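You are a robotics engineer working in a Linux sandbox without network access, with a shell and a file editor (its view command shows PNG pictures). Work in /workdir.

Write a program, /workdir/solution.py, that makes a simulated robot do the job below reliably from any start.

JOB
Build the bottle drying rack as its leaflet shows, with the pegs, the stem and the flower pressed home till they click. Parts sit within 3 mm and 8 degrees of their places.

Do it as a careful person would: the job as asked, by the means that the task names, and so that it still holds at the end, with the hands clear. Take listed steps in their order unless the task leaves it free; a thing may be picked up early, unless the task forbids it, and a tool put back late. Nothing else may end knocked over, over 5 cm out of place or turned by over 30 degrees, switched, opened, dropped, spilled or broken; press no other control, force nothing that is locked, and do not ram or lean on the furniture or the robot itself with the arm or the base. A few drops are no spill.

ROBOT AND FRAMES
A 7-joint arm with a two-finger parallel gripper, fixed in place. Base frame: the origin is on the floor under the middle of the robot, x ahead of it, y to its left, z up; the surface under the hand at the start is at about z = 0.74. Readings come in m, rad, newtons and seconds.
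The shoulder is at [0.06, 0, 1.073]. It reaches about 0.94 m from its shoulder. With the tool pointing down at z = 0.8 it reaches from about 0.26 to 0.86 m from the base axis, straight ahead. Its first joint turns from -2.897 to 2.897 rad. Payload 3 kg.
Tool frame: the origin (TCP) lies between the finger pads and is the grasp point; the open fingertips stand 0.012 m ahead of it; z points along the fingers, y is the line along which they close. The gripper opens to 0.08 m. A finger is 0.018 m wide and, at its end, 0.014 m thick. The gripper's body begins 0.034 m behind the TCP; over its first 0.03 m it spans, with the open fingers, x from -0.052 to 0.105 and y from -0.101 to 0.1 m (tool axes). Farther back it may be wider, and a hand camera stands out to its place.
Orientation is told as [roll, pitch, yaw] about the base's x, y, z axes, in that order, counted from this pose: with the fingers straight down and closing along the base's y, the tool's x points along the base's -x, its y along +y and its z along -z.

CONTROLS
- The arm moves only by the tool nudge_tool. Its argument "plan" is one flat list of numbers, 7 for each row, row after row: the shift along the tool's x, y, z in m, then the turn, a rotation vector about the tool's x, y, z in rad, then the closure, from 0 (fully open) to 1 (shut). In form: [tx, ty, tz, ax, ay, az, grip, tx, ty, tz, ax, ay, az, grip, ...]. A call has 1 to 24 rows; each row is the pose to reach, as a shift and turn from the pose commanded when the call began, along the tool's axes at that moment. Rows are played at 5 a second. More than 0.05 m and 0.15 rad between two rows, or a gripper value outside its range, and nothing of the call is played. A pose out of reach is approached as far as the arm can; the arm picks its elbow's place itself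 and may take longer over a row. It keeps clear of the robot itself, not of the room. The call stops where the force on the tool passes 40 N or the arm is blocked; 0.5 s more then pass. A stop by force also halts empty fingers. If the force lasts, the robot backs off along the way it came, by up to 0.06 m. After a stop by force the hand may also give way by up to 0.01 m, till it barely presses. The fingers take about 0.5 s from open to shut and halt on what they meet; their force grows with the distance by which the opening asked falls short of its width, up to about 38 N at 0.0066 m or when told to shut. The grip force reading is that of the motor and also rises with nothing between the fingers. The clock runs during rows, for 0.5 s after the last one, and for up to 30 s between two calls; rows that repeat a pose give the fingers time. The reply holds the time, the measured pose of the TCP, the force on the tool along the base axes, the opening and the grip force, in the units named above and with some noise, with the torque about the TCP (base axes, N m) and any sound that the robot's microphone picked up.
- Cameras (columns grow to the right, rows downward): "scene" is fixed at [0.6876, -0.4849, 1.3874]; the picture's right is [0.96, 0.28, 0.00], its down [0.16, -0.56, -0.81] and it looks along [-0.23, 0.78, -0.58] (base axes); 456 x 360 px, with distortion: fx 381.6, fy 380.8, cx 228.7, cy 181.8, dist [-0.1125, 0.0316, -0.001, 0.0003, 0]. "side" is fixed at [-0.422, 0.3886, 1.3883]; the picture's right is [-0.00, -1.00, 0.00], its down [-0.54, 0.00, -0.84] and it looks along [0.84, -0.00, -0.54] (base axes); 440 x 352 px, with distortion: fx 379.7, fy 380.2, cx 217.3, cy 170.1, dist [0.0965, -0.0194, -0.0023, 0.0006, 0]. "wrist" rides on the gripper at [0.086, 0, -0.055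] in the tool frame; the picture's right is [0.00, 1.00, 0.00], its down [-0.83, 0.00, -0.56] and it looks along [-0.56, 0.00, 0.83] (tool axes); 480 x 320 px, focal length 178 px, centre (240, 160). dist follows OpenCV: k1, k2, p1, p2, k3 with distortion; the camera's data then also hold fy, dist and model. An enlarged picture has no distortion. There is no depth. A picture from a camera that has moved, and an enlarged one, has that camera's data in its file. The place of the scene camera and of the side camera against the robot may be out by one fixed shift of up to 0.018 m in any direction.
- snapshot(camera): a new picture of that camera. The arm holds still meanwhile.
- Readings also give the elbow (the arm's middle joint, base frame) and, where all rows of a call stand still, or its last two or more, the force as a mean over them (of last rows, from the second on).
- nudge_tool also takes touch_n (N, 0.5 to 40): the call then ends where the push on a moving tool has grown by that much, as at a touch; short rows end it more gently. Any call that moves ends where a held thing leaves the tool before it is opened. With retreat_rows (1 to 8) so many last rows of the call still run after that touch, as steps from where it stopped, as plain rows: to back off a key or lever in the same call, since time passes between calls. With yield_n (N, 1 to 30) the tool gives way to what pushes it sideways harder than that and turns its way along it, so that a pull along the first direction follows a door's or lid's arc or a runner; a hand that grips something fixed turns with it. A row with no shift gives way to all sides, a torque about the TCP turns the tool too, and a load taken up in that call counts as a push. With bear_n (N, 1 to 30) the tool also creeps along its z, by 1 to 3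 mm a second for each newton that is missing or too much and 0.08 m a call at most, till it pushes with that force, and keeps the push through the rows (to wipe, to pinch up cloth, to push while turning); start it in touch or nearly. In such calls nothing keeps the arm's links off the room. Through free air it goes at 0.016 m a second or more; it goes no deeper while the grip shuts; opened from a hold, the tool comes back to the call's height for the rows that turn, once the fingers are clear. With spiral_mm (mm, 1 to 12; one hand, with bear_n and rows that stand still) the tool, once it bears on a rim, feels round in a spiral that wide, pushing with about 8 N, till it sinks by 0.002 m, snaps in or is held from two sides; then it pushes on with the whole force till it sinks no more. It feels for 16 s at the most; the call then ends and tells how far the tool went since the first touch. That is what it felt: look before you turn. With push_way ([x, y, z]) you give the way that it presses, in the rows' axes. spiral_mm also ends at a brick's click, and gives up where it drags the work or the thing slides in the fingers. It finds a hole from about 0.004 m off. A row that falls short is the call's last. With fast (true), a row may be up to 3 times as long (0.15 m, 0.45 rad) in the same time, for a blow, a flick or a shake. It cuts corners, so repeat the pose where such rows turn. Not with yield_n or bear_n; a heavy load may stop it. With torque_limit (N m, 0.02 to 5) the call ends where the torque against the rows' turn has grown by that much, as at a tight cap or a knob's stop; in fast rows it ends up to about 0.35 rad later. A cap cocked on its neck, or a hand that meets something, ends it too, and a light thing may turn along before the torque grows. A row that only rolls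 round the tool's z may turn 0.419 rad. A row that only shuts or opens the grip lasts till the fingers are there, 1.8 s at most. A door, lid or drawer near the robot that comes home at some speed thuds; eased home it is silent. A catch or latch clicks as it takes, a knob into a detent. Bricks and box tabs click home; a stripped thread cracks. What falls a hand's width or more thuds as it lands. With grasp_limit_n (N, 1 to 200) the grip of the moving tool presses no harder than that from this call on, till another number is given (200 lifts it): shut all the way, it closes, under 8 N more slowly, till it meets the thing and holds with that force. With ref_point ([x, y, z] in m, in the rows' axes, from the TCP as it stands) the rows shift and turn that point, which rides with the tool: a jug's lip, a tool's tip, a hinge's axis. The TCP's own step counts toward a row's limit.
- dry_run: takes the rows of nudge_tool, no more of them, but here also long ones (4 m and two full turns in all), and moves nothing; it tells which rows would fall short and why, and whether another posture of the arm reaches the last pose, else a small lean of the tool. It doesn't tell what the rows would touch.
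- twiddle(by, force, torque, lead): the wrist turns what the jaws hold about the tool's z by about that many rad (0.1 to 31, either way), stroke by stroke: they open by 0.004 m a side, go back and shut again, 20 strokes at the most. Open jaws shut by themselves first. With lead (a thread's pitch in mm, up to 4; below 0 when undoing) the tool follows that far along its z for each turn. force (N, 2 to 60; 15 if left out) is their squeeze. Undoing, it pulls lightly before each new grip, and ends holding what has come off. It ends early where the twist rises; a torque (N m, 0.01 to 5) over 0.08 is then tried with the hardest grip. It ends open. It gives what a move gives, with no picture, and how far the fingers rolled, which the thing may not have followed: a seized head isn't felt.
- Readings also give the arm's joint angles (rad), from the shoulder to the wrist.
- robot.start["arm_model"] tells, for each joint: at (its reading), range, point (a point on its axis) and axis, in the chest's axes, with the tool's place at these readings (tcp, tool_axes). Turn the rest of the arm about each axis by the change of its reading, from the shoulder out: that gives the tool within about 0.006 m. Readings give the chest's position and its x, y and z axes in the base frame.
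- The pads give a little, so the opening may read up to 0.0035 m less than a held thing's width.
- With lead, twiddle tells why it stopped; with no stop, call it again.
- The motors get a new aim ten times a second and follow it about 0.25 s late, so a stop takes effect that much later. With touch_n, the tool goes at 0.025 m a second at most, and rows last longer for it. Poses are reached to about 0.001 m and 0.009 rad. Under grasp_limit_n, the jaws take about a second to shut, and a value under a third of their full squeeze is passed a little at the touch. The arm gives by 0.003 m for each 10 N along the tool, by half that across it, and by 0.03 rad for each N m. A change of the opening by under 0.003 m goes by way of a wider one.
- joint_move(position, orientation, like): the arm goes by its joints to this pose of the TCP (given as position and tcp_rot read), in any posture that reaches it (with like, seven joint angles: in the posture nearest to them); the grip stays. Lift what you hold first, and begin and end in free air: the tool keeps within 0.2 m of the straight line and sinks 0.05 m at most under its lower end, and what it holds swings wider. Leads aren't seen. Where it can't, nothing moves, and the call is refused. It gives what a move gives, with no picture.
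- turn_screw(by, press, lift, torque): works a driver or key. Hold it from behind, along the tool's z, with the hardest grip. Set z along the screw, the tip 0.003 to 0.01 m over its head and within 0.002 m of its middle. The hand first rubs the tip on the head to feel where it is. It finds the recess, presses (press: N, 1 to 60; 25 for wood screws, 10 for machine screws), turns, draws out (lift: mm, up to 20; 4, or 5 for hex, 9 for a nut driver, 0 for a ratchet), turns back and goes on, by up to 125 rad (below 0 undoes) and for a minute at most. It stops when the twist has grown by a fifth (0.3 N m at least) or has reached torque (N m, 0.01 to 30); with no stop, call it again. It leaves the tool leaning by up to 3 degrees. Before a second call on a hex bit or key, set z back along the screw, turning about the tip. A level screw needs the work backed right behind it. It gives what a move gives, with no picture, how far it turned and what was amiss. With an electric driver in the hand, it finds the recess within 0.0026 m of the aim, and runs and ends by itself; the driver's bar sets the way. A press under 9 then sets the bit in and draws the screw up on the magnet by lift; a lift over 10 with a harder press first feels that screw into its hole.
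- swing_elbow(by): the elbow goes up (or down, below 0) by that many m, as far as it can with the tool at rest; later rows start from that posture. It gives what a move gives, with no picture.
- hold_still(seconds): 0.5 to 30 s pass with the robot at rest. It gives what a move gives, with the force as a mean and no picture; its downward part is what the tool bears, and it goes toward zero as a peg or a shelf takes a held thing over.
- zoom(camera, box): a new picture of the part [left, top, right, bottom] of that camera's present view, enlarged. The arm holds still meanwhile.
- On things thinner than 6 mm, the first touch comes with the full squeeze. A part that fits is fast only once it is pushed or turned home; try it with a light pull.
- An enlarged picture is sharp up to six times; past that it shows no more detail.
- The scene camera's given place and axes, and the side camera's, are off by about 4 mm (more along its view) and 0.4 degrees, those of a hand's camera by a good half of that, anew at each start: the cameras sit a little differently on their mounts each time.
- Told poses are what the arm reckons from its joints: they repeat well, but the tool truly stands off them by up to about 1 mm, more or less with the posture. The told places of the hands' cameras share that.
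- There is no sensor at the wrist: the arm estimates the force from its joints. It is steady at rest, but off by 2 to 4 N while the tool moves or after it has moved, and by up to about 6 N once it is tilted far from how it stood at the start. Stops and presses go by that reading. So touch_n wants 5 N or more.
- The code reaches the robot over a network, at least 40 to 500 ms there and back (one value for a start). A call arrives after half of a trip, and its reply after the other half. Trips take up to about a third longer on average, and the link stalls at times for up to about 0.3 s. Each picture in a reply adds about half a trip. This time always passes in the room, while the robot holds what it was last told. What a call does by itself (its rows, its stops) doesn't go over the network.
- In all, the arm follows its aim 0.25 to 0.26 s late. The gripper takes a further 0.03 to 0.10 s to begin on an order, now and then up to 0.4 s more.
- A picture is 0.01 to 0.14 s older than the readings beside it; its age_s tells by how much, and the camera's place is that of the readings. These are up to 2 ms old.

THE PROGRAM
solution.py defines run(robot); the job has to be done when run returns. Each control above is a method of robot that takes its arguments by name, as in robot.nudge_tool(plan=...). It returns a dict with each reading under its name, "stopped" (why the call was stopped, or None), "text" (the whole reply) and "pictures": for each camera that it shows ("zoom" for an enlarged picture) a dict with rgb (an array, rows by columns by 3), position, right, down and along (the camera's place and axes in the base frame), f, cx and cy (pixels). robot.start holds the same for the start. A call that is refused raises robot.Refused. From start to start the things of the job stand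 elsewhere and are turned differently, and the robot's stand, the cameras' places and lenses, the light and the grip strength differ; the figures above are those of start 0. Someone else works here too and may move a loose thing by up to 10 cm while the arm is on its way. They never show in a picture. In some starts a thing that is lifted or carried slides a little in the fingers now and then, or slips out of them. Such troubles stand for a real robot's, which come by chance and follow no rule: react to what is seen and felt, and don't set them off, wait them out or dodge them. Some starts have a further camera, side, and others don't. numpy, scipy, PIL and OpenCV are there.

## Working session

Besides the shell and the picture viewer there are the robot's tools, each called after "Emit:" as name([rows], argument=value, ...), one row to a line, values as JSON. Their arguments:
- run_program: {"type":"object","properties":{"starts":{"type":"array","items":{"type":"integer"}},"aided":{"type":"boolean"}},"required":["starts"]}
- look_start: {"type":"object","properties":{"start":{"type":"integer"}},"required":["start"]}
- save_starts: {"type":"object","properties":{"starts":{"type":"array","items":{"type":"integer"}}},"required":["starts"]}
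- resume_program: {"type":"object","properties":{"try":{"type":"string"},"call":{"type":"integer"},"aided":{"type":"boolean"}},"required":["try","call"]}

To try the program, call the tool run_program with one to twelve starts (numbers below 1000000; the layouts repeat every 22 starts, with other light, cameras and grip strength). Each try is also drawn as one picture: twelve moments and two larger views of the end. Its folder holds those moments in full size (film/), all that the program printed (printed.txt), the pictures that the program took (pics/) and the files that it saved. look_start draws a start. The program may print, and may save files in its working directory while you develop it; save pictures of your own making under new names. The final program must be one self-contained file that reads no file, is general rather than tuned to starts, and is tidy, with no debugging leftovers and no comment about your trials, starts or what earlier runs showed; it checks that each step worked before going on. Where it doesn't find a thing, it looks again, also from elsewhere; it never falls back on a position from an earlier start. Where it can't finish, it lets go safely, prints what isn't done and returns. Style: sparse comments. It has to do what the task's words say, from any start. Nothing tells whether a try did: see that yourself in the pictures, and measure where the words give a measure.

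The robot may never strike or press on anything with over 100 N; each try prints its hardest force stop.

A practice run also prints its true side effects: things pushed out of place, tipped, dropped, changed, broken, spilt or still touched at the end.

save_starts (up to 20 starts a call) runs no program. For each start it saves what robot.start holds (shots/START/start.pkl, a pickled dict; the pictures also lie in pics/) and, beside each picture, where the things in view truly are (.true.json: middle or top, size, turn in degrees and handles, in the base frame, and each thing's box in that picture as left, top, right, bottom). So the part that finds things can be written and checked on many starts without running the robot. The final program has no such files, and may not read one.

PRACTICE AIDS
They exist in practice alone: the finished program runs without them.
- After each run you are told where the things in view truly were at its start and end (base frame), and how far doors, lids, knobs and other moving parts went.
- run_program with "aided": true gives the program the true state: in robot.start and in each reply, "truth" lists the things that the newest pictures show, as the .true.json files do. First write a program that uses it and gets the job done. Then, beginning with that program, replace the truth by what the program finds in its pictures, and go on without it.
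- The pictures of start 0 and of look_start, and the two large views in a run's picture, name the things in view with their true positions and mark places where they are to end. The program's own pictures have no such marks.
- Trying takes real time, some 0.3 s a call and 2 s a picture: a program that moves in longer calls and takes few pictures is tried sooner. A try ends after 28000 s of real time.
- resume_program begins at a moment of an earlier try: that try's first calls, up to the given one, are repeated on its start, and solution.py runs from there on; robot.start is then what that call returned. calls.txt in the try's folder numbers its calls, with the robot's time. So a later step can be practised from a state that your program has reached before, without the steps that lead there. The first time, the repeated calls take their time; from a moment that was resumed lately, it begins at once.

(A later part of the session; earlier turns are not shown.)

```bash
cd /workdir && cut -c1-170 v/r1.txt v/r2.txt
```

```text
0 026_start29 2 hoop table lean 90 lay pt [0.    0.033 0.035] w0.008 rel 1.57 tilt 0.00 g 0.21 pick 0.04 later 0.48 room [0.137 0.034] 76s
        then lay pt [0.    0.033 0.015] w0.008 rel 1.37 tilt 0.20 g 0.26 pick 0.04 later 1.18 room [0.039 0.026] 137s
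1 028_start78 0 hoop table lean 90 lay pt [0.    0.033 0.035] w0.008 rel 1.47 tilt 0.10 g 0.30 pick 0.23 later 1.06 room [0.036 0.013] 68s
        then direct pt [ 0.    -0.033  0.052] w0.008 rel 1.17 tilt 0.40 g 0.30 pick 0.44 later 0.76 room [0.026 0.007] 3s
2 028_start77 1 hoop table lean 90 NONE 4s
3 028_start86 3 hoop table lean 90 direct pt [ 0.    -0.033  0.035] w0.008 rel 1.27 tilt 0.30 g 0.26 pick 0.20 later 0.73 room [0.054 0.019] 1s
4 028_start87 3 hoop table lean 90 direct pt [0.    0.033 0.052] w0.008 rel 1.17 tilt 0.40 g 0.30 pick 0.37 later 0.44 room [0.046 0.009] 2s
5 026_start39 1 hoop table lean 90 direct pt [0.    0.    0.054] w0.074 rel -0.77 tilt 0.80 g 0.20 pick 0.77 later 0.36 room [0.015 0.004] 3s
6 026_start39 0 hoop table lean 90 NONE 4s
7 026_start39 1 hoop table lean 90 lay pt [0.    0.    0.072] w0.008 rel -1.57 tilt 0.40 g 0.40 pick 0.73 later 0.37 room [0.005 0.004] 5s
        then direct pt [0.    0.033 0.052] w0.008 rel -0.67 tilt 0.90 g 0.30 pick 0.28 later 0.06 room [0.036 0.026] 5s
8 026_start38 1 hoop table lean 90 lay pt [0.    0.    0.072] w0.008 rel -1.57 tilt 0.40 g 0.40 pick 0.65 later 3.38 room [0.027 0.004] 21s
        then direct pt [0.    0.033 0.052] w0.008 rel -0.67 tilt 0.90 g 0.30 pick 0.26 later 0.03 room [0.057 0.038] 5s
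9 028_start86 1 hoop table lean 96 lay pt [ 0.    -0.033  0.015] w0.008 rel 2.27 tilt 0.70 g 0.30 pick 0.40 later 1.02 room [0.027 0.014] 10s
        then direct pt [0.    0.033 0.052] w0.008 rel -0.77 tilt 0.90 g 0.30 pick 0.96 later 0.37 room [0.004 0.002] 5s
10 028_start77 1 hoop table lean 90 direct pt [0.    0.    0.054] w0.074 rel 1.27 tilt 0.30 g 0.20 pick 0.12 later 1.13 room [0.024 0.019] 2s
11 028_start78 4 hoop table lean 90 direct pt [0.    0.    0.054] w0.074 rel 1.27 tilt 0.30 g 0.17 pick 0.10 later 0.53 room [0.04  0.019] 2s
12 026_start36 0 hoop table lean 90 direct pt [0.    0.033 0.052] w0.008 rel 1.17 tilt 0.40 g 0.26 pick 0.39 later 0.93 room [0.027 0.008] 2s
13 026_start36 0 hoop base lean 90 direct pt [0.    0.    0.054] w0.074 rel 1.17 tilt 0.40 g 0.20 pick 0.49 later 0.84 room [0.006 0.008] 2s
14 028_start86 1 hoop table lean 90 lay pt [0.    0.    0.072] w0.008 rel -1.57 tilt 0.30 g 0.36 pick 0.44 later 0.34 room [0.051 0.01 ] 20s
        then direct pt [0.    0.033 0.052] w0.008 rel -0.67 tilt 0.90 g 0.30 pick 0.25 later 0.09 room [0.072 0.026] 5s
15 028_start78 4 hoop table lean 90 direct pt [0.    0.    0.054] w0.074 rel 1.27 tilt 0.30 g 0.18 pick 0.10 later 0.53 room [0.14  0.019] 3s
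16 028_start78 1 hoop table lean 90 lay pt [0.    0.    0.072] w0.008 rel -1.57 tilt 0.00 g 0.31 pick 0.10 later 0.85 room [0.051 0.03 ] 75s
        then direct pt [ 0.    -0.033  0.052] w0.008 rel 1.17 tilt 0.40 g 0.30 pick 0.19 later 0.85 room [0.026 0.014] 4s
17 026_start39 2 hoop table lean 90 lay pt [0.    0.    0.054] w0.074 rel 2.17 tilt 0.60 g 0.20 pick 0.16 later 0.54 room [0.008 0.016] 23s
        then direct pt [ 0.    -0.033  0.052] w0.008 rel -0.87 tilt 0.70 g 0.27 pick 0.20 later 0.48 room [0.071 0.014] 3s
18 028_start78 3 hoop table lean 90 direct pt [0.    0.    0.054] w0.074 rel 1.27 tilt 0.30 g 0.16 pick 0.11 later 0.59 room [0.061 0.018] 2s
19 028_start87 1 hoop table lean 90 direct pt [0.    0.    0.054] w0.074 rel 1.17 tilt 0.40 g 0.20 pick 0.38 later 0.60 room [0.015 0.008] 2s
20 028_start77 0 hoop table lean 90 direct pt [ 0.    -0.033  0.052] w0.008 rel 1.17 tilt 0.40 g 0.30 pick 0.45 later 0.89 room [0.028 0.008] 2s
21 028_start84 0 hoop table lean 90 direct pt [ 0.    -0.033  0.052] w0.008 rel 1.17 tilt 0.40 g 0.30 pick 0.62 later 0.76 room [0.045 0.004] 2s
0 028_start84 15 narrow ring table lean 60 direct pt [-0.022 -0.022  0.027] w0.006 rel -1.01 tilt 0.21 g 0.79 pick 0.07 later 0.27 room [0.072 0.029] 2s
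1 028_start84 11 tall peg table lean 91 direct pt [0.    0.    0.121] w0.012 rel -0.89 tilt 0.70 g 0.09 pick 1.48 later 0.26 room [1.    0.014] 12s
2 026_start41 16 flower table lean 164 lay pt [0.    0.    0.003] w0.025 rel -1.86 tilt 1.00 g 0.20 pick 0.56 later 4.48 room [0.016 0.01 ] 22s -> lean 84
3 028_start84 16 flower table lean 164 lay pt [0.    0.    0.003] w0.025 rel -1.86 tilt 1.00 g 0.20 pick 0.55 later 4.48 room [1.   0.01] 72s -> lean 84
4 026_start37 6 short peg base lean 92 direct pt [0.    0.    0.076] w0.012 rel -0.91 tilt 0.70 g 0.20 pick 0.40 later 0.54 room [0.005 0.01 ] 6s
5 028_start86 14 sleeve table lean 90 direct pt [0.    0.    0.033] w0.021 rel -0.97 tilt 0.60 g 0.04 pick 0.09 later 0.28 room [0.049 0.02 ] 5s
6 028_start87 8 short peg table lean 92 NONE 2s
7 026_start29 7 short peg table lean 92 direct pt [0.    0.    0.076] w0.012 rel -0.91 tilt 0.70 g 0.12 pick 1.30 later 0.25 room [0.071 0.014] 7s
8 028_start77 14 sleeve table lean 90 direct pt [0.    0.    0.033] w0.021 rel -0.87 tilt 0.70 g 0.03 pick 0.62 later 0.20 room [0.002 0.008] 4s
9 028_start77 12 stem table lean 92 direct pt [0.    0.    0.098] w0.012 rel -1.20 tilt 0.47 g 0.38 pick 0.21 later 0.86 room [0.053 0.013] 27s
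10 026_start41 10 tall peg table lean 91 NONE 2s
11 026_start36 14 sleeve table lean 90 direct pt [0.    0.    0.033] w0.021 rel -0.97 tilt 0.60 g 0.03 pick 0.08 later 0.26 room [0.116 0.02 ] 5s
12 028_start86 12 stem table lean 92 lay pt [0.   0.   0.14] w0.012 rel -1.70 tilt 0.10 g 0.05 pick 0.04 later 0.59 room [0.043 0.03 ] 135s
        then direct pt [0.   0.   0.14] w0.012 rel -1.00 tilt 0.60 g 0.08 pick 0.09 later 0.26 room [0.057 0.02 ] 15s
13 026_start37 6 short peg table lean 92 direct pt [0.    0.    0.064] w0.012 rel -0.91 tilt 0.70 g 0.20 pick 0.71 later 0.71 room [0.004 0.003] 4s
14 028_start78 5 pot table lean 90 NONE 5s
15 028_start84 12 stem table lean 92 direct pt [0.    0.    0.098] w0.012 rel -1.20 tilt 0.40 g 0.05 pick 0.15 later 0.54 room [0.045 0.027] 13s
16 028_start86 9 tall peg table lean 103 lay pt [0.    0.    0.056] w0.012 rel -1.99 tilt 0.40 g 0.05 pick 0.40 later 1.34 room [0.01  0.008] 14s
        then direct pt [0.    0.    0.095] w0.012 rel -1.09 tilt 0.70 g 0.00 pick 0.18 later 0.35 room [0.083 0.014] 23s
17 028_start84 6 short peg table lean 92 direct pt [0.    0.    0.064] w0.012 rel 1.21 tilt 0.40 g 0.08 pick 0.44 later 0.57 room [0.033 0.007] 4s
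18 028_start84 13 wide ring table lean 180 lay pt [0.    0.    0.004] w0.025 rel -2.14 tilt 1.00 g 0.20 pick 0.37 later 4.80 room [0.022 0.019] 84s -> lean 88
19 026_start37 5 pot table lean 90 direct pt [0.    0.    0.075] w0.054 rel 1.27 tilt 0.40 g 0.33 pick 2.01 later 0.72 room [0.068 0.003] 4s
20 028_start79 10 tall peg table lean 91 lay pt [0.    0.    0.082] w0.012 rel -1.39 tilt 0.20 g 0.05 pick 0.33 later 0.42 room [0.04  0.009] 19s
        then direct pt [0.    0.    0.121] w0.012 rel -0.99 tilt 0.60 g 0.09 pick 0.09 later 0.27 room [0.078 0.02 ] 21s
21 028_start78 10 tall peg table lean 91 NONE 4s
22 028_start77 16 flower table lean 68 direct pt [0.    0.    0.017] w0.040 rel -0.77 tilt 0.49 g 0.25 pick 0.16 later 0.15 room [0.071 0.015] 1s
23 028_start79 7 short peg table lean 92 NONE 4s
24 028_start79 11 tall peg table lean 91 direct pt [0.    0.    0.121] w0.012 rel -0.99 tilt 0.60 g 0.09 pick 0.58 later 0.26 room [0.04  0.013] 4s
25 028_start79 8 short peg table lean 92 direct pt [0.    0.    0.076] w0.012 rel -1.01 tilt 0.60 g 0.10 pick 1.31 later 0.36 room [0.084 0.02 ] 13s
26 026_start38 8 short peg table lean 92 NONE 2s
27 026_start29 8 short peg table lean 92 NONE 1s
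```

```bash
cd /workdir && ls && wc -l src/*.py && cat build.sh
```

```text
__pycache__
build.sh
calib.pkl
core.py
dv.py
ed.py
exp
explib.py
geo.py
keys.pkl
l7.pkl
mont.py
old
pics
replay.py
runs
sh2.sh
shots
show.sh
solution.py
src
start0
t_ax.py
t_base.py
t_base2.py
t_cache.py
t_cal.py
t_carve.py
t_chg.py
t_col.py
t_end.py
t_ex.py
t_ex2.py
t_ex3.py
t_fall.py
t_far.py
t_hoop.py
t_keep.py
t_l7.py
t_l7b.py
t_leaf.py
t_lie.py
t_map.py
t_mem.py
t_o.py
t_plan.py
t_plan2.py
t_plan3.py
t_rand.py
t_scan.py
t_slide.py
t_stem.py
t_stem2.py
t_top.py
t_trace.py
t_tw.py
t_why.py
tr.py
truth_all.py
v
x_base.npy
x_hoop.py
x_plans.py
  365 src/a_geometry.py
  325 src/b_vision.py
  166 src/c_arm.py
  258 src/d_scene.py
  266 src/e_plan.py
  379 src/f_task.py
  229 src/z_dev.py
 1988 total
#!/bin/bash
cd /workdir; cat src/[a-f]_*.py > core.py
if [ "$1" = final ]; then cp core.py solution.py; elif [ "$1" = dev ]; then cat core.py src/z_dev.py > solution.py; echo -e "$2" >> solution.py; fi
python3 -m py_compile solution.py core.py
```

```bash
cd /workdir && cat src/a_geometry.py src/c_arm.py
```

```text
"""Builds the bottle drying rack, guided by the hand camera and by touch."""
import collections
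import contextlib
import copy
import functools
import itertools

import cv2
import numpy as np
from scipy import ndimage
from scipy.spatial import cKDTree
from scipy.spatial.transform import Rotation

norm, inv = np.linalg.norm, np.linalg.inv
X, Y, UP = np.eye(3)
TABLE = 0.74
TURN = 2 * np.pi
rng = np.random.default_rng(0)


# ---------------------------------------------------------------- poses

def unit(v):
    return v / np.maximum(norm(v, axis=-1, keepdims=True), 1e-12)


def ramp(x, low, high):
    return np.clip((x - low) / (high - low), 0, 1)


def wrap(angle):
    return (angle + np.pi) % TURN - np.pi


def rot(v):
    return Rotation.from_rotvec(v).as_matrix()


def rotvec(R):
    return Rotation.from_matrix(R).as_rotvec()


def pose(R=np.eye(3), p=(0, 0, 0)):
    T = np.eye(4)
    T[:3, :3], T[:3, 3] = R, p
    return T


def shift(v):
    return pose(p=v)


def spin(angle, axis=UP):
    return pose(rot(axis * angle))


def raised(T, height):
    return shift(UP * height) @ T


def backed(tool, distance):
    return tool @ shift(-UP * distance)


def twist(x):
    return pose(rot(x[3:6]), x[:3])


def apply(T, points):
    return points @ T[:3, :3].T + T[:3, 3]


def heading(v):
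    return np.arctan2(v[1], v[0])


def lean(T):
    return np.arccos(np.clip(T[2, 2], -1, 1))


def circle(angles):
    return np.stack([np.cos(angles), np.sin(angles), np.zeros_like(angles)], -1)


def grid(low, high, step):
    axes = [np.arange(a, b + 1e-9, step) for a, b in zip(low, high)]
    return np.stack(np.meshgrid(*axes, indexing='ij'), -1).reshape(-1, len(axes))


def thin(points, count):
    return points[rng.permutation(len(points))[:count]]


def near(points, centre, radius):
    return points[norm(points[:, :2] - centre[:2], axis=1) < radius]


def joined(clouds):
    return np.concatenate([np.zeros((0, 3)), *clouds])


def pointing_down(point, yaw=0., pitch=0.):
    """Tool pose; the camera looks along the yaw, and a positive pitch raises it."""
    return pose(rot(UP * yaw) @ rot(Y * (np.pi + pitch)), point)


# ---------------------------------------------------------------- shapes
# An outline is a list of (points, tangents, outward normals) as seen from an eye.

def flanks(a, b, radius, eye):
    axis = unit(b - a)
    toward = eye - a - axis * ((eye - a) @ axis)
    sine = min(radius / max(norm(toward), 1e-9), 0.999)
    count = int(np.clip(norm(b - a) / 0.003, 2, 20))
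    line = a + np.outer((np.arange(count) + 0.5) / count, b - a)
    sides = [unit(toward) * sine + side * np.cross(axis, unit(toward)) * np.sqrt(1 - sine ** 2)
             for side in (1, -1)]
    return [(line + radius * n, np.tile(axis, (count, 1)), np.tile(n, (count, 1))) for n in sides]


class Rod:
    def __init__(self, a, b, radius):
        self.a, self.b, self.radius = np.array(a, float), np.array(b, float), radius

    def distance(self, points, hollow=False):
        along = self.b - self.a
        t = np.clip((points - self.a) @ along / (along @ along), 0, 1)
        return norm(points - self.a - t[..., None] * along, axis=-1) - self.radius

    def outline(self, eye):
        return flanks(self.a, self.b, self.radius, eye)


class Tube:
    def __init__(self, low, high, radius, bore=0., chamfer=0., at=(0, 0)):
        self.a, self.b = np.r_[at, low], np.r_[at, high]
        self.radius, self.bore, self.chamfer = radius, bore, chamfer

    def distance(self, points, hollow=False):
        r = norm(points[..., :2] - self.a[:2], axis=-1)
        across = r - self.radius
        if hollow and self.bore:
            across = np.maximum(across, self.bore + self.chamfer - r)
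        return np.maximum(across, np.maximum(self.a[2] - points[..., 2], points[..., 2] - self.b[2]))

    def outline(self, eye):
        out = circle(np.linspace(0, TURN, 20 if self.radius < 0.02 else 48, endpoint=False))
        along = np.cross(UP, out)
        curves = flanks(self.a, self.b, self.radius, eye)
        for end, inward in ((self.a, UP), (self.b, -UP)):
            curves.append((end + self.radius * out, along, out))
            if self.bore and (end - eye) @ inward > 0:
                curves.append((end + inward * self.chamfer + self.bore * out, along, -out))
        return curves


class Egg:
    def __init__(self, centre, radii, yaw=0.):
        self.centre, self.axes = np.array(centre, float), rot(UP * yaw) * radii
        self.inverse = inv(self.axes)

    def distance(self, points, hollow=False):
        q = (points - self.centre) @ self.inverse.T
        return (norm(q, axis=-1) - 1) / np.maximum(norm(unit(q) @ self.inverse, axis=-1), 100)

    def outline(self, eye):
        w = self.inverse @ (eye - self.centre)
        u = unit(np.cross(w, [0.3, 0.9, 0.1]))
        basis = np.array([u, np.cross(unit(w), u), unit(w)])
        out = circle(np.linspace(0, TURN, 20, endpoint=False))
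        sine = min(1 / norm(w), 0.999)
        q = (out * np.sqrt(1 - sine ** 2) + UP * sine) @ basis
        along = np.cross(UP, out) @ basis
        return [(self.centre + q @ self.axes.T, unit(along @ self.axes.T), unit(q @ self.inverse))]


PINK, GREEN, YELLOW, PALE, BRIGHT = range(5)


class Shape:
    """Coloured solids in the thing's own frame: origin at its foot, z up.

    `fold` is its symmetry about z, 0 for a round thing.
    """

    def __init__(self, name, solids, fold, size):
        self.name, self.solids, self.fold = name, solids, fold
        self.colour = solids[0][0]
        size = np.array(size)
        step = max(0.002, (np.prod(size + 0.03) / 1e5) ** (1 / 3))
        points = grid(-size * [0.5, 0.5, 0] - 0.016, size * [0.5, 0.5, 1] + 0.016, step)
        points += rng.uniform(-0.5, 0.5, points.shape) * step
        each = np.array([solid.distance(points) for _, solid in solids])
        depth = each.min(0)
        tagged = np.c_[points, np.array([colour for colour, _ in solids])[each.argmin(0)]]
        self.inside = thin(tagged[(depth < -0.0015) & (depth > -0.005)], 100)
        self.around = thin(tagged[(depth > 0.008) & (depth < 0.015) & (points[:, 2] > 0)], 100)
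        skin = points[abs(depth) < step / 2]
        self.skin = skin[np.unique(np.round(skin / 0.005), axis=0, return_index=True)[1]]
        self.middle = UP * size[2] / 2
        self.height = size[2]

    def distance(self, points, hollow=False):
        return np.min([solid.distance(points, hollow) for _, solid in self.solids], axis=0)

    def outline(self, eye):
        """Points of the edges that the eye sees, with tangents, normals and colours."""
        curves = [(*curve, np.full(len(curve[0]), colour))
                  for colour, solid in self.solids for curve in solid.outline(eye)]
        points, along, out, colours = map(np.concatenate, zip(*curves))
        rays = points[:, None] + unit(eye - points)[:, None] * np.r_[0, np.geomspace(6e-4, 0.09, 28)][:, None]
        seen = self.distance(rays, hollow=True).min(1) > -0.0002
        return points[seen], along[seen], out[seen], colours[seen]

    def turns(self, step):
        span = TURN / max(self.fold, 1)
        return np.linspace(0, span, max(1, round(span / step)) if self.fold else 1, endpoint=False)

    def symmetries(self):
        count = self.fold or 36
        return [spin(i * TURN / count) for i in range(count)]

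    def attitudes(self, tilts, ways, supports):
        """How it may have fallen, resting at these heights over the table."""
        turned = [spin(way) @ spin(tilt, Y) @ spin(roll) for tilt in tilts for way in ways for roll in self.turns(0.5)]
        return [raised(T, TABLE + support - apply(T, self.skin)[:, 2].min()) for T in turned for support in supports]


def painted(colour, *solids):
    return [(colour, solid) for solid in solids]


def hoop_shape():
    bend = [(0, 0.013 + 0.02 * np.cos(a), 0.052 + 0.02 * np.sin(a)) for a in np.linspace(0, TURN / 4, 5)]
    half = np.array([(0, 0.033, 0.004), *bend])
    line = np.r_[half, half[::-1] * [1, -1, 1]]
    solids = [Rod(a, b, 0.004) for a, b in zip(line, line[1:])] + [Egg(line[i], 0.004) for i in (0, -1)]
    return Shape('hoop', painted(PINK, *solids), 2, (0.008, 0.074, 0.076))


def peg_shape(name, colour, height):
    ball = UP * (height - 0.007)
    solids = Tube(0, 0.012, 0.0055), Tube(0.012, 0.0155, 0.0095), Rod(UP * 0.019, ball, 0.0062), Egg(ball, 0.007)
    return Shape(name, painted(colour, *solids), 0, (0.019, 0.019, height))


def ring_shape(name, colour, reach):
    solids = [Tube(0, 0.026, 0.0125, 0.0065)]
    for out in circle((np.arange(4) + 0.5) * TURN / 4):
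        elbow, tip = out * (reach - 0.008) + UP * 0.014, out * reach + UP * 0.032
        solids += [Rod(out * 0.012 + UP * 0.0076, elbow, 0.0029), Rod(elbow, tip, 0.0029), Egg(tip, 0.0035)]
    return Shape(name, painted(colour, *solids), 4, (1.6 * reach, 1.6 * reach, 0.035))


def flower_shape():
    petals = [Egg(circle(a) * 0.0131 + UP * 0.017, (0.0089, 0.0074, 0.003), a) for a in np.arange(5) * TURN / 5]
    solids = painted(PINK, Tube(0, 0.016, 0.0123), *petals) + painted(YELLOW, Egg(UP * 0.02, (0.008, 0.008, 0.0037)))
    return Shape('flower', solids, 5, (0.044, 0.044, 0.024))


HOOP_SEATS = [(-0.0165 - 0.03 * i, -0.0485) for i in range(5)]
SHORT_SEATS = [(0.063, y) for y in (-0.065, 0, 0.065)]
TALL_SEATS = [(0.128, y) for y in (-0.065, 0, 0.065)]
STEM_SEAT, POT_SEAT = (-0.107, 0.051), (-0.017, 0.0545)
PLATE, SOCKET_TOP = 0.0198, 0.033


def base_shape():
    def sockets(colour, seats, radius, bore):
        return painted(colour, *[Tube(PLATE, SOCKET_TOP, radius, bore, 0.0015, seat) for seat in seats])

    legs = [(x, y + side) for x, y in HOOP_SEATS for side in (-0.033, 0.033)]
    solids = (sockets(PINK, legs, 0.0082, 0.0044) + sockets(YELLOW, SHORT_SEATS, 0.0098, 0.006)
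              + sockets(GREEN, TALL_SEATS, 0.0098, 0.006) + sockets(PALE, [STEM_SEAT], 0.0098, 0.006)
              + painted(PALE, Tube(PLATE, 0.029, 0.0315, 0.0278, 0.0015, POT_SEAT)))
    shape = Shape('base', solids, 1, (0.32, 0.2, SOCKET_TOP))
    shape.skin = np.r_[shape.skin, grid((-0.16, -0.1, PLATE), (0.16, 0.1, PLATE), 0.01)]
    return shape


def pot_shape():
    shape = Shape('pot', painted(PALE, Tube(0, 0.08, 0.027, 0.024)), 0, (0.054, 0.054, 0.08))
    out = circle(np.arange(40) * TURN / 40)
    rim, within, without = (np.c_[out * radius + UP * 0.08, np.full(40, BRIGHT)] for radius in (0.0255, 0.017, 0.035))
    shape.inside = np.r_[shape.inside[:40], rim, rim]
    shape.around = np.r_[shape.around[:40], within, without]
    return shape


BASE = base_shape()
HOOP = hoop_shape()
POT = pot_shape()
SHORT = peg_shape('short peg', YELLOW, 0.084)
TALL = peg_shape('tall peg', GREEN, 0.129)
STEM = Shape('stem', painted(PALE, Tube(0, 0.012, 0.0055), Tube(0.012, 0.084, 0.0092), Tube(0.084, 0.189, 0.006)),
             0, (0.018, 0.018, 0.189))
STEM_TOP = Shape('stem', STEM.solids[2:], 0, (0.018, 0.018, 0.189))
WIDE = ring_shape('wide ring', GREEN, 0.044)
SLEEVE = Shape('sleeve', painted(PALE, Tube(0, 0.04, 0.0104, 0.0062, 0.001)), 0, (0.021, 0.021, 0.04))
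NARROW = ring_shape('narrow ring', YELLOW, 0.033)
FLOWER = flower_shape()


def leaflet_shape():
    def sheet(low, high, step):
        across, up = grid(low, high, step).T
        return np.c_[up * np.sin(0.52), across, 0.006 + up * np.cos(0.52)]

    edge = sheet((-0.21, 0), (0.21, 0.297), 0.003)[[0, 99, -1, -100, 0]]
    shape = Shape('leaflet', painted(PALE, *[Rod(a, b, 0.0005) for a, b in zip(edge, edge[1:])]), 1, (0.3, 0.42, 0.27))
    rim = np.r_[grid((-0.03, -0.21, 0.006), (-0.015, 0.21, 0.006), 0.015),
                sheet((-0.235, 0), (-0.235, 0.1), 0.005), sheet((0.235, 0), (0.235, 0.1), 0.005)]
    face = thin(sheet((-0.2, 0.01), (0.2, 0.16), 0.025), 100)
    shape.inside, shape.around = (np.c_[points, np.full(len(points), PALE)] for points in (face, rim))
    shape.skin = sheet((-0.21, 0), (0.21, 0.3), 0.012)
    return shape


LEAFLET = leaflet_shape()


class Thing:
    def __init__(self, shape, T):
        self.shape, self.pose = shape, T

    @property
    def skin(self):
        return apply(self.pose, self.shape.skin)

    @property
    def middle(self):
        return apply(self.pose, self.shape.middle)

    @property
    def surroundings(self):
        return self.middle + circle(np.arange(8) * TURN / 8) * (0.035 + 0.6 * self.shape.height)


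def box(x, y, z):
    return np.array([x, y, z], float).T


MOUNT = pose(np.array([[0, -0.827, -0.562], [1, 0, 0], [0, -0.562, 0.827]]), (0.086, 0, -0.055))
FINGER = ((0, 0.015), (-0.012, 0.012)), ((0.002, 0.021), (-0.022, -0.01)), ((0.004, 0.028), (-0.036, -0.02))


def hand_boxes(opening):
    """Fingers first, then the body, the camera and the flange, in the tool frame."""
    fingers = [box((-0.0095, 0.0095), sorted(side * (opening / 2 + np.array(y))), z)
               for side in (1, -1) for y, z in FINGER]
    return fingers + [box((-0.023, 0.023), (-0.102, 0.102), (-0.06, -0.034)),
                      box((-0.032, 0.032), (-0.104, 0.104), (-0.11, -0.055)),
                      box((-0.052, -0.02), (-0.017, 0.017), (-0.11, -0.045)),
                      box((0.066, 0.113), (-0.019, 0.019), (-0.09, -0.043)),
                      box((-0.05, 0.09), (-0.045, 0.045), (-0.16, -0.085))]


def box_distance(boxes, points):
    boxes = np.array(boxes)
    q = np.maximum(boxes[:, 0] - points[..., None, :], points[..., None, :] - boxes[:, 1])
    return (norm(np.maximum(q, 0), axis=-1) + np.minimum(q.max(-1), 0)).min(-1)


def corners(block):
    return block[grid((0, 0, 0), (1, 1, 1), 1).astype(int), np.arange(3)]


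# ---------------------------------------------------------------- arm

SHOULDER = np.array([0.06, 0, 1.073])
DOWN = pointing_down(0)[:3, :3]
WIDEST = 0.08
HIGH = 1.12
NEAREST, FARTHEST = 0.21, 0.713


class Setback(Exception):
    """A step did not go as it should."""


def posture(tool):
    """The tool's tilt, and its yaw counted from the middle of the wrist's range."""
    tilt = unit(np.cross(tool[:3, 2], UP)) * np.arccos(np.clip(-tool[2, 2], -1, 1))
    return tilt, wrap(heading(rot(-tilt) @ -tool[:3, 0]) - heading(tool[:3, 3] - SHOULDER) - TURN / 8)


def links(tool):
    """The wrist and the forearm, from the tool toward the shoulder."""
    axis = tool[:3, 2]
    back = tool[:3, 3] - 0.207 * axis
    left = unit(np.cross(back - SHOULDER, axis))
    wrist = back - 0.088 * np.cross(axis, left)
    elbow = wrist + 0.25 * unit(unit(SHOULDER - wrist) + 0.4 * UP)
    return [Rod(back + 0.06 * axis, back - 0.04 * axis, 0.047), Rod(back, wrist, 0.051),
            Rod(wrist + 0.02 * left, wrist + 0.08 * left, 0.054), Rod(wrist + 0.07 * left, elbow + 0.03 * left, 0.055)]


def stretch(tool):
    """The way from the shoulder to the wrist."""
    return links(tool)[1].b - SHOULDER


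def within_reach(tool, nearest=0., farthest=FARTHEST + 0.003):
    """The pose moved in or out as far as the arm needs."""
    way = stretch(tool)
    spread = np.clip(norm(way[:2]), nearest, np.sqrt(farthest ** 2 - way[2] ** 2))
    return shift(unit(way * [1, 1, 0]) * (spread - norm(way[:2]))) @ tool


def line(start, goal, step=0.04, swing=0.125):
    """Poses from the start to the goal that keep the arm and the wrist within their range."""
    (tilt, yaw), (last_tilt, last_yaw) = posture(start), posture(goal)
    a, b = start[:3, 3], goal[:3, 3]
    turn = abs(last_yaw - yaw) + norm(last_tilt - tilt) + norm((b - a)[:2]) / 0.3
    count = int(np.ceil(max(norm(b - a) / step, turn / swing, 1)))
    path = []
    for t in np.arange(1, count + 1) / count:
        point = a + (b - a) * t
        upright = pointing_down(point, yaw + (last_yaw - yaw) * t + heading(point - SHOULDER) + TURN / 8)
        path.append(within_reach(pose(rot(tilt + (last_tilt - tilt) * t) @ upright[:3, :3], point)))
    return path


class Arm:
    """The robot's controls in terms of poses. `aim` is the pose last commanded."""

    def __init__(self, robot):
        self.robot, self.reading = robot, robot.start
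        self.camera = Camera(robot.start['pictures']['wrist'])
        self.aim, self.trust = self.tool, 1
        self.opening = WIDEST
        self.clicked = False

    @property
    def tool(self):
        return pose(Rotation.from_euler('xyz', self.reading['tcp_rot']).as_matrix() @ DOWN, self.reading['position'])

    @property
    def width(self):
        return self.reading['grip_width']

    @property
    def push(self):
        return self.reading['ft_force'][2]

    def call(self, control, **arguments):
        try:
            reply = getattr(self.robot, control)(**arguments)
        except self.robot.Refused as refusal:
            raise Setback(f'{control} was refused: {refusal}') from None
        self.clicked |= 'snap' in str(reply.get('heard'))
        return reply

    def plan(self, path):
        steps = [inv(self.aim) @ T for T in path]
        return [float(x) for T in steps for x in (*T[:3, 3], *rotvec(T[:3, :3]), 1 - self.opening / WIDEST)]

    def play(self, path, **options):
        """Runs through the poses; returns why it stopped, if it did."""
        for i in range(0, len(path), 24):
            rows = path[i:i + 24]
            self.reading = self.call('nudge_tool', plan=self.plan(rows), **options)
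            short = 'out of reach' in self.reading['text'] and norm((self.tool - rows[-1])[:3] * [1, 1, 1, 10]) > 0.02
            if self.reading['stopped'] or short:
                self.aim, self.trust = self.tool, 1
                return self.reading['stopped'] or 'the place is out of reach'
            self.aim = rows[-1]

    def move(self, *goals, step=0.04):
        """Goes through the goals in straight lines, with a pause at each corner."""
        path = line(self.aim, goals[0], step)
        for goal in goals[1:]:
            if norm(goal - path[-1]) > 1e-4:
                path += [path[-1]] + line(path[-1], goal, step)
        stopped = self.play(path)
        if stopped:
            raise Setback(stopped)
        miss = inv(self.aim) @ self.tool
        self.trust = min(self.trust + 1, 8)
        self.aim = self.aim @ twist(np.r_[miss[:3, 3], rotvec(miss[:3, :3])] / self.trust)

    def lift(self, height, step=0.02):
        self.move(raised(self.aim, height), step=step)

    def rise(self):
        self.lift(max(HIGH - self.aim[2, 3], 0), 0.04)

    def unwind(self):
        """Turning the hand winds up the upper arm, which would end at its stop."""
        if abs(self.reading['joint angles'][2]) > 1.1:
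            self.rise()
        joints = self.reading['joint angles']
        if abs(joints[2]) > 1.1:
            like = [heading(self.aim[:3, 3] - SHOULDER), joints[1] * np.cos(joints[2]), 0, joints[3], 0, joints[5],
                    -TURN / 8 - posture(self.aim)[1]]
            with contextlib.suppress(Setback):
                self.reading = self.call('joint_move', position=self.reading['position'],
                                         orientation=self.reading['tcp_rot'], like=[float(q) for q in like])
                self.aim, self.trust = self.tool, 1

    def feel(self, way, force, step=0.002):
        """Goes slowly by this vector till something is touched; returns the length left."""
        start, trust, count = self.aim, self.trust, int(np.ceil(norm(way) / step))
        if not self.play([shift(way * (i + 1) / count) @ start for i in range(count)], touch_n=force):
            return 0.
        gone = (self.tool - start)[:3, 3] @ unit(way)
        self.aim, self.trust = shift(unit(way) * gone) @ start, min(trust, 3)
        return max(norm(way) - gone, 1e-4)

    def approach(self, goal):
        """Goes gently to the goal; tells whether something was touched on the way."""
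        return bool(self.play(line(self.aim, goal, 0.005), touch_n=10))

    def spiral(self, force, width):
        """Feels round for a hole below, and presses into it."""
        down = [float(x) for x in -self.aim[2, :3]]
        self.play([self.aim] * 2, bear_n=force, spiral_mm=width * 1000, push_way=down)
        self.aim, self.trust = self.tool, 1

    def grip(self, opening):
        self.opening = min(opening, WIDEST)
        self.play([self.aim])

    def look(self, points=None):
        """A picture from the hand, enlarged around the points if there are any."""
        if points is None:
            picture = self.call('snapshot', camera='wrist')['pictures']['wrist']
        else:
            frame = self.camera.box_around(apply(inv(self.tool), points))
            picture = self.call('zoom', camera='wrist', box=frame)['pictures']['zoom']
        return View(self.camera, picture, self.tool, self.width)
```

```bash
cd /workdir && cat src/e_plan.py
```

```text
# ---------------------------------------------------------------- planning

# A place to take a part at: the tool's yaw there (None for any), the line that the pads touch, and the slack at each.
Hold = collections.namedtuple('Hold', 'point width yaw along slack cost', defaults=(0., UP, 0.005, 0.))


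def shaft(width, heights, slack):
    return [Hold(UP * z, width, slack=slack - 0.002 * bool(i), cost=0.15 * i ** 0.4) for i, z in enumerate(heights)]


def bars(width, heights, at=(0, 0), cost=0.):
    return [Hold(np.r_[at, z], width, None, cost=cost) for z in heights]


def branches(ring):
    return [Hold(0.3 * rod.a + 0.7 * rod.b, 0.006, None, unit(rod.b - rod.a), cost=0.5)
            for _, rod in ring.solids if isinstance(rod, Rod)]


STANDING = {
    HOOP: [Hold(UP * 0.073, 0.008, TURN / 4, Y, 0.009), Hold(UP * 0.052, 0.074, slack=0.003, cost=0.8)]
    + [Hold(Y * y + UP * 0.05, 0.008, slack=0.007, cost=0.9) for y in (0.033, -0.033)],
    POT: [Hold(UP * z, 0.054, slack=0.012, cost=cost) for z, cost in ((0.066, 0), (0.075, 0.1), (0.082, 0.25))],
    SHORT: shaft(0.0124, (0.065, 0.048), 0.009),
    TALL: shaft(0.0124, (0.11, 0.085), 0.009),
    STEM: shaft(0.012, (0.174, 0.148, 0.11), 0.009),
    WIDE: [Hold(UP * 0.029, 0.025, slack=0.006)]
    + [Hold(UP * 0.032, 0.025, yaw, cost=0.15) for yaw in np.arange(1, 4) * TURN / 16],
    SLEEVE: shaft(0.021, (0.034, 0.026), 0.008),
    NARROW: [Hold(UP * 0.029, 0.025), Hold(UP * 0.035, 0.073, TURN / 8, slack=0.0035, cost=0.3)]
    + [Hold(UP * 0.032, 0.025, yaw, slack=0.0045, cost=0.15) for yaw in (-0.24, 0.24)],
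    FLOWER: [Hold(UP * 0.016, 0.04, side * TURN / 4, Y, 0.009) for side in (1, -1)]}
FALLEN = {
    HOOP: [Hold(UP * 0.054, 0.074, slack=0.003), Hold(UP * 0.072, 0.008, None, Y, cost=0.2)]
    + [bar for y in (0.033, -0.033) for bar in bars(0.008, (0.052, 0.035, 0.015), (0, y), 0.1)],
    POT: bars(0.054, (0.075, 0.06, 0.04, 0.02, 0.005)),
    SHORT: bars(0.0124, np.arange(0.076, 0.025, -0.012)),
    TALL: bars(0.0124, np.arange(0.121, 0.025, -0.013)),
    STEM: bars(0.012, np.arange(0.182, 0.095, -0.014)) + bars(0.0184, np.arange(0.076, 0.015, -0.01), cost=0.2),
    WIDE: bars(0.025, (0.022, 0.013, 0.004)) + branches(WIDE),
    SLEEVE: bars(0.021, (0.033, 0.02)),
    NARROW: bars(0.025, (0.022, 0.013, 0.004)) + branches(NARROW),
    FLOWER: bars(0.0246, [0.003]) + [Hold(UP * 0.017, 0.04, a, circle(a)) for a in (np.arange(5) + 1.25) * TURN / 5]}
APPROACH = 0.034


class Grasp:
    """A hold with the tool's pose in the part's frame."""

    def __init__(self, hold, local, cost):
        self.point, self.width, self.along = hold.point, hold.width, hold.along
        self.local, self.cost = local, hold.cost + cost
        self.opening, self.loosened = min(self.width + 2 * hold.slack, WIDEST), min(self.width + 0.01, WIDEST)

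    def fits(self, shape):
        own = apply(inv(self.local), shape.skin)
        return (box_distance(hand_boxes(self.opening), own).min() > 0.001
                and box_distance(hand_boxes(self.width + 0.006), own).min() > -0.0005)

    def contact(self, T):
        """The frame in which the part at this pose is touched: x along the line of contact, y across the pads."""
        across = np.cross(self.local[:3, 1], self.along)
        return T @ pose(np.c_[self.along, self.local[:3, 1], -across], self.point)

    def clamped(self, T, middle):
        """The part's pose in the tool frame once the pads have centred and squared it."""
        point, along = apply(T, self.point), T[:3, :3] @ self.along
        square = rot(np.cross(along, unit(along * [1, 0, 1])))
        return pose(square, [point[0], middle, point[2]]) @ shift(-point) @ T


@functools.cache
def grasps(shape):
    """For a standing part, the best first."""
    pitches = np.r_[0.15, np.arange(0.3, 0.52, 0.03), 0.58, 0.68, 0.8]
    options = [Grasp(hold, pointing_down(hold.point, hold.yaw, pitch), 0.6 * pitch ** 2 + 0.1 * abs(pitch))
               for hold in STANDING[shape] for pitch in np.r_[0, pitches, -pitches]]
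    return sorted((grasp for grasp in options if grasp.fits(shape)), key=lambda grasp: grasp.cost)


def fallen_grasps(shape, T, floor):
    """The fingers close nearly level. Where the part lies low, only the pads' corners get at it."""
    for hold in FALLEN[shape]:
        point, along = apply(T, hold.point), T[:3, :3] @ hold.along
        if hold.yaw is None:
            ways = rot(np.outer(np.arange(24) * TURN / 24, along)) @ unit(np.cross(along, UP + 1e-6 * X))
        else:
            ways = np.outer([1, -1], T[:3, :3] @ circle(hold.yaw + TURN / 4))
        for across, pitch in itertools.product(ways[abs(ways[:, 2]) < 0.35], np.arange(-0.6, 1.3, 0.1)):
            down = unit(across * across[2] - UP)
            tool = pose(np.c_[np.cross(across, down), across, down], point) @ spin(pitch, Y)
            corner = np.array([-0.009 * np.clip(3 * tool[2, 0], -1, 1), 0, 0.012])
            excess = floor + 0.0003 - lowest(tool, hand_boxes(hold.width + 2 * hold.slack)[:6])
            least = max(excess / -(tool[2, :3] @ corner), 0)
            for share in {least, max(least, 0.7)} if least < 0.82 else ():
                grasp = Grasp(hold, inv(T) @ tool @ shift(-share * corner), 0.4 * share ** 2 + 0.5 * abs(across[2]))
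                if grasp.fits(shape):
                    yield grasp


def lowest(tool, boxes):
    return apply(tool, joined(map(corners, boxes)))[:, 2].min()


def room(tool, opening, points, floor=TABLE):
    """The gaps around the fingers, and around the rest of the hand and the wrist."""
    boxes, rods = hand_boxes(opening), links(tool)
    q = apply(inv(tool), points)
    q = q[(abs(q - [0.03, 0, -0.06]) < [0.12, 0.14, 0.13]).all(1)]
    bottom = min(min(rod.a[2], rod.b[2]) - rod.radius for rod in rods)
    high = points[points[:, 2] > bottom - 0.04]
    below = min(bottom, lowest(tool, boxes[6:])) - floor - 0.003
    return (box_distance(boxes[:6], q).min(initial=1),
            min(box_distance(boxes[6:], q).min(initial=below), *[rod.distance(high).min(initial=1) for rod in rods]))


class Site:
    """The surroundings of a place where the hand has to work while it sees a target."""

    def __init__(self, scene, target, but=(), floor=TABLE):
        self.target, self.floor, self.shunned = target, floor, scene.shunned
        points = near(scene.points(but), target[0], 0.4)
        self.points = points[points[:, 2] > floor + 0.001]
        self.doubt = near(scene.doubt, target[0], 0.3)
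        self.screens = near(scene.points(but, base=False), target[0], 0.16)

    def cost(self, tool, opening, lift):
        tilt, yaw = posture(tool)
        if abs(yaw) > 2.65 or norm(tilt) > 1.3 or lowest(tool, hand_boxes(opening)[:6]) < self.floor:
            return np.inf
        reach, fold = max(norm(stretch(T)) for T in (tool, raised(tool, 0.12))), norm(stretch(tool)[:2])
        if reach > FARTHEST or fold < NEAREST:
            return np.inf
        gaps = [room(T, opening, self.points, self.floor) for T in [tool, backed(tool, APPROACH)][:1 + (norm(tilt) > 0.35)]]
        gap = (np.array(gaps) * [2.5, 1]).min()
        if gap < 0.001:
            return np.inf
        eye = (raised(tool, lift) @ MOUNT)[:3, 3]
        blind = np.mean([Rod(eye, point, 0.004).distance(self.screens).min(initial=1) < 0 for point in self.target])
        walls = box_distance(hand_boxes(opening), apply(inv(tool), self.doubt))
        tried = sum(np.exp(-norm((tool - T)[:3] * [1.5, 1.5, 1.5, 25]) ** 2) for T in self.shunned)
        return (np.exp(-gap / 0.008) + 0.3 * blind + tried
                + ramp(walls.min(initial=1), 0.05, -0.005) ** 2 + 0.003 * (walls < 0.01).sum()
                + 0.1 * ramp(abs(yaw), 2.2, 2.65) + 0.2 * ramp(max(reach - FARTHEST, NEAREST - fold), -0.03, 0)
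                + 0.5 * ramp(norm(tilt), 0.7, 1.3) + 0.01 * abs(yaw + TURN / 8))


def cheapest(options):
    return min(options, key=lambda option: option[0])


def fall(seat, held):
    """How far above its seat a part has to be let go, so that the stem stays clear of the hand."""
    axis = np.linspace(-UP * 0.05, UP * (seat.depth - 0.004), 40)
    for height in np.arange(0, seat.depth - 0.012, 0.002) if seat.on_stem else []:
        if box_distance(hand_boxes(0.03)[6:], apply(held, axis - UP * height)).min() > 0.009:
            return height
    return max(seat.depth - 0.012, 0) * seat.on_stem


def placing(scene, seat, held, opening):
    """The best turn to put a part in its seat in, as (cost, pose in the base's frame)."""
    home = scene.base @ seat.local
    site = Site(scene, apply(home, circle(np.arange(6) * TURN / 6) * 0.008 + UP * seat.depth))
    if seat.on_stem:
        site.points, site.screens = (points[norm(points[:, :2] - home[:2, 3], axis=1) > 0.011]
                                     for points in (site.points, site.screens))
    height = fall(seat, held)
    return cheapest((site.cost(raised(home @ turn, height) @ inv(held), opening, seat.depth + 0.012 - height),
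                     seat.local @ turn) for turn in seat.shape.symmetries())


def laying(scene, held, opening):
    """The best way to set a part down on the free place, as (cost, tool pose).

    A slender part is laid flat where a leaning hand gets at it, any other as upright as it gets.
    """
    site, boxes, options = Site(scene, scene.free[None]), hand_boxes(opening), []
    slender = held.shape in (HOOP, SHORT, TALL, STEM)
    for pitch in np.arange(-0.8, 1.3, 0.1):
        tool = pointing_down(0, 0, pitch)
        tool = raised(tool, TABLE - apply(tool, held.skin)[:, 2].min())
        drop = TABLE - min(lowest(tool, boxes[6:]) - 0.014, lowest(tool, boxes[:6]) - 0.001, TABLE)
        if drop < 0.035:
            options.append((3 * abs(lean(tool @ held.pose) - slender * TURN / 4) + 25 * drop, raised(tool, drop)))
    best = np.inf, None
    for (cost, tool), yaw in itertools.product(sorted(options, key=lambda option: option[0]), np.arange(6) * TURN / 6):
        if cost < best[0]:
            tool = shift(scene.free * [1, 1, 0]) @ spin(yaw + heading(scene.free)) @ tool
            T = tool @ held.pose
            again = pointing_down([*apply(T, UP * held.shape.height)[:2], TABLE + 0.02], heading(T[:3, 2]), 0.75)
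            cost += site.cost(tool, opening, 0) + slender * min(site.cost(again, opening, 0), 3)
            best = cheapest([best, (cost, tool)])
    return best


def pick_site(scene, thing):
    target = apply(thing.pose, np.outer([0.5, 0.2, 0.9], UP * thing.shape.height))
    on_base = (abs(apply(inv(scene.base), thing.skin)[:, :2]) < [0.16, 0.1]).all()
    return Site(scene, target, [thing], max(thing.skin[:, 2].min() - 0.001, TABLE + PLATE * on_base))


def offers(thing, floor):
    """Grasps, each with the part's equal poses that it may be used in."""
    poses = [thing.pose] + [thing.pose @ raised(spin(TURN / 2, X), SLEEVE.height)] * (thing.shape is SLEEVE)
    upright = min(poses, key=lean)
    if lean(upright) < 0.5:
        return [(grasp, upright @ np.array(thing.shape.symmetries())) for grasp in grasps(thing.shape)]
    return [(grasp, [T]) for T in poses for grasp in fallen_grasps(thing.shape, T, floor)]


def choose(scene, things, later=lambda grasp: 0):
    """The best one of equal parts to take, as (thing, its pose, grasp); later(grasp) is the cost of what follows."""
    later = functools.cache(later)
    best, choice = np.inf, None
    sites = [pick_site(scene, thing) for thing in things]
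    options = [(*offer, thing, site) for thing, site in zip(things, sites) for offer in offers(thing, site.floor)]
    for grasp, poses, thing, site in sorted(options, key=lambda option: option[0].cost):
        if grasp.cost >= best:
            break
        cost, T = cheapest((site.cost(T @ grasp.local, grasp.opening, APPROACH), T) for T in poses)
        if cost + grasp.cost < best:
            cost += grasp.cost + later(grasp)
            if cost < best:
                best, choice = cost, (thing, T, grasp)
    return choice


def hindrances(scene, things):
    """The loose parts that keep the hand from the things."""
    for other in scene.loose:
        cleared = copy.copy(scene)
        cleared.loose = [thing for thing in scene.loose if thing is not other]
        close = [thing for thing in things if thing is not other and norm(thing.middle - other.middle) < 0.25]
        if choose(cleared, close):
            yield other


def removal(scene, things):
    """The choice for the first of the things that can be taken to the free place."""
    for thing in things:
        choice = choose(scene, [thing], lambda grasp: laying(scene, Thing(thing.shape, inv(grasp.local)), grasp.opening)[0])
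        if choice:
            return choice


def headroom(scene, start, goal, opening, held):
    """The least height at which the hand and its load get from over the start to over the goal."""
    points = np.r_[scene.points(), scene.doubt]
    height = max(start[2, 3], goal[2, 3])

    def blocked(tool, around):
        if held:
            skin, load = held.shape.skin, tool @ held.pose
            gap = box_distance([[skin.min(0) - UP * 0.012, skin.max(0)]], apply(inv(load), around)).min(initial=1)
            if min(gap, apply(load, skin)[:, 2].min() - TABLE - 0.015) < 0.016:
                return True
        return min(room(tool, opening, around)) < 0.016 or norm(stretch(tool)) < NEAREST

    for tool in [start] + line(start, goal, 0.02):
        around = near(points, tool[:3, 3], 0.4)
        while height < HIGH + 0.1 and blocked(within_reach(raised(tool, height - tool[2, 3])), around):
            height += 0.008
    return height
```

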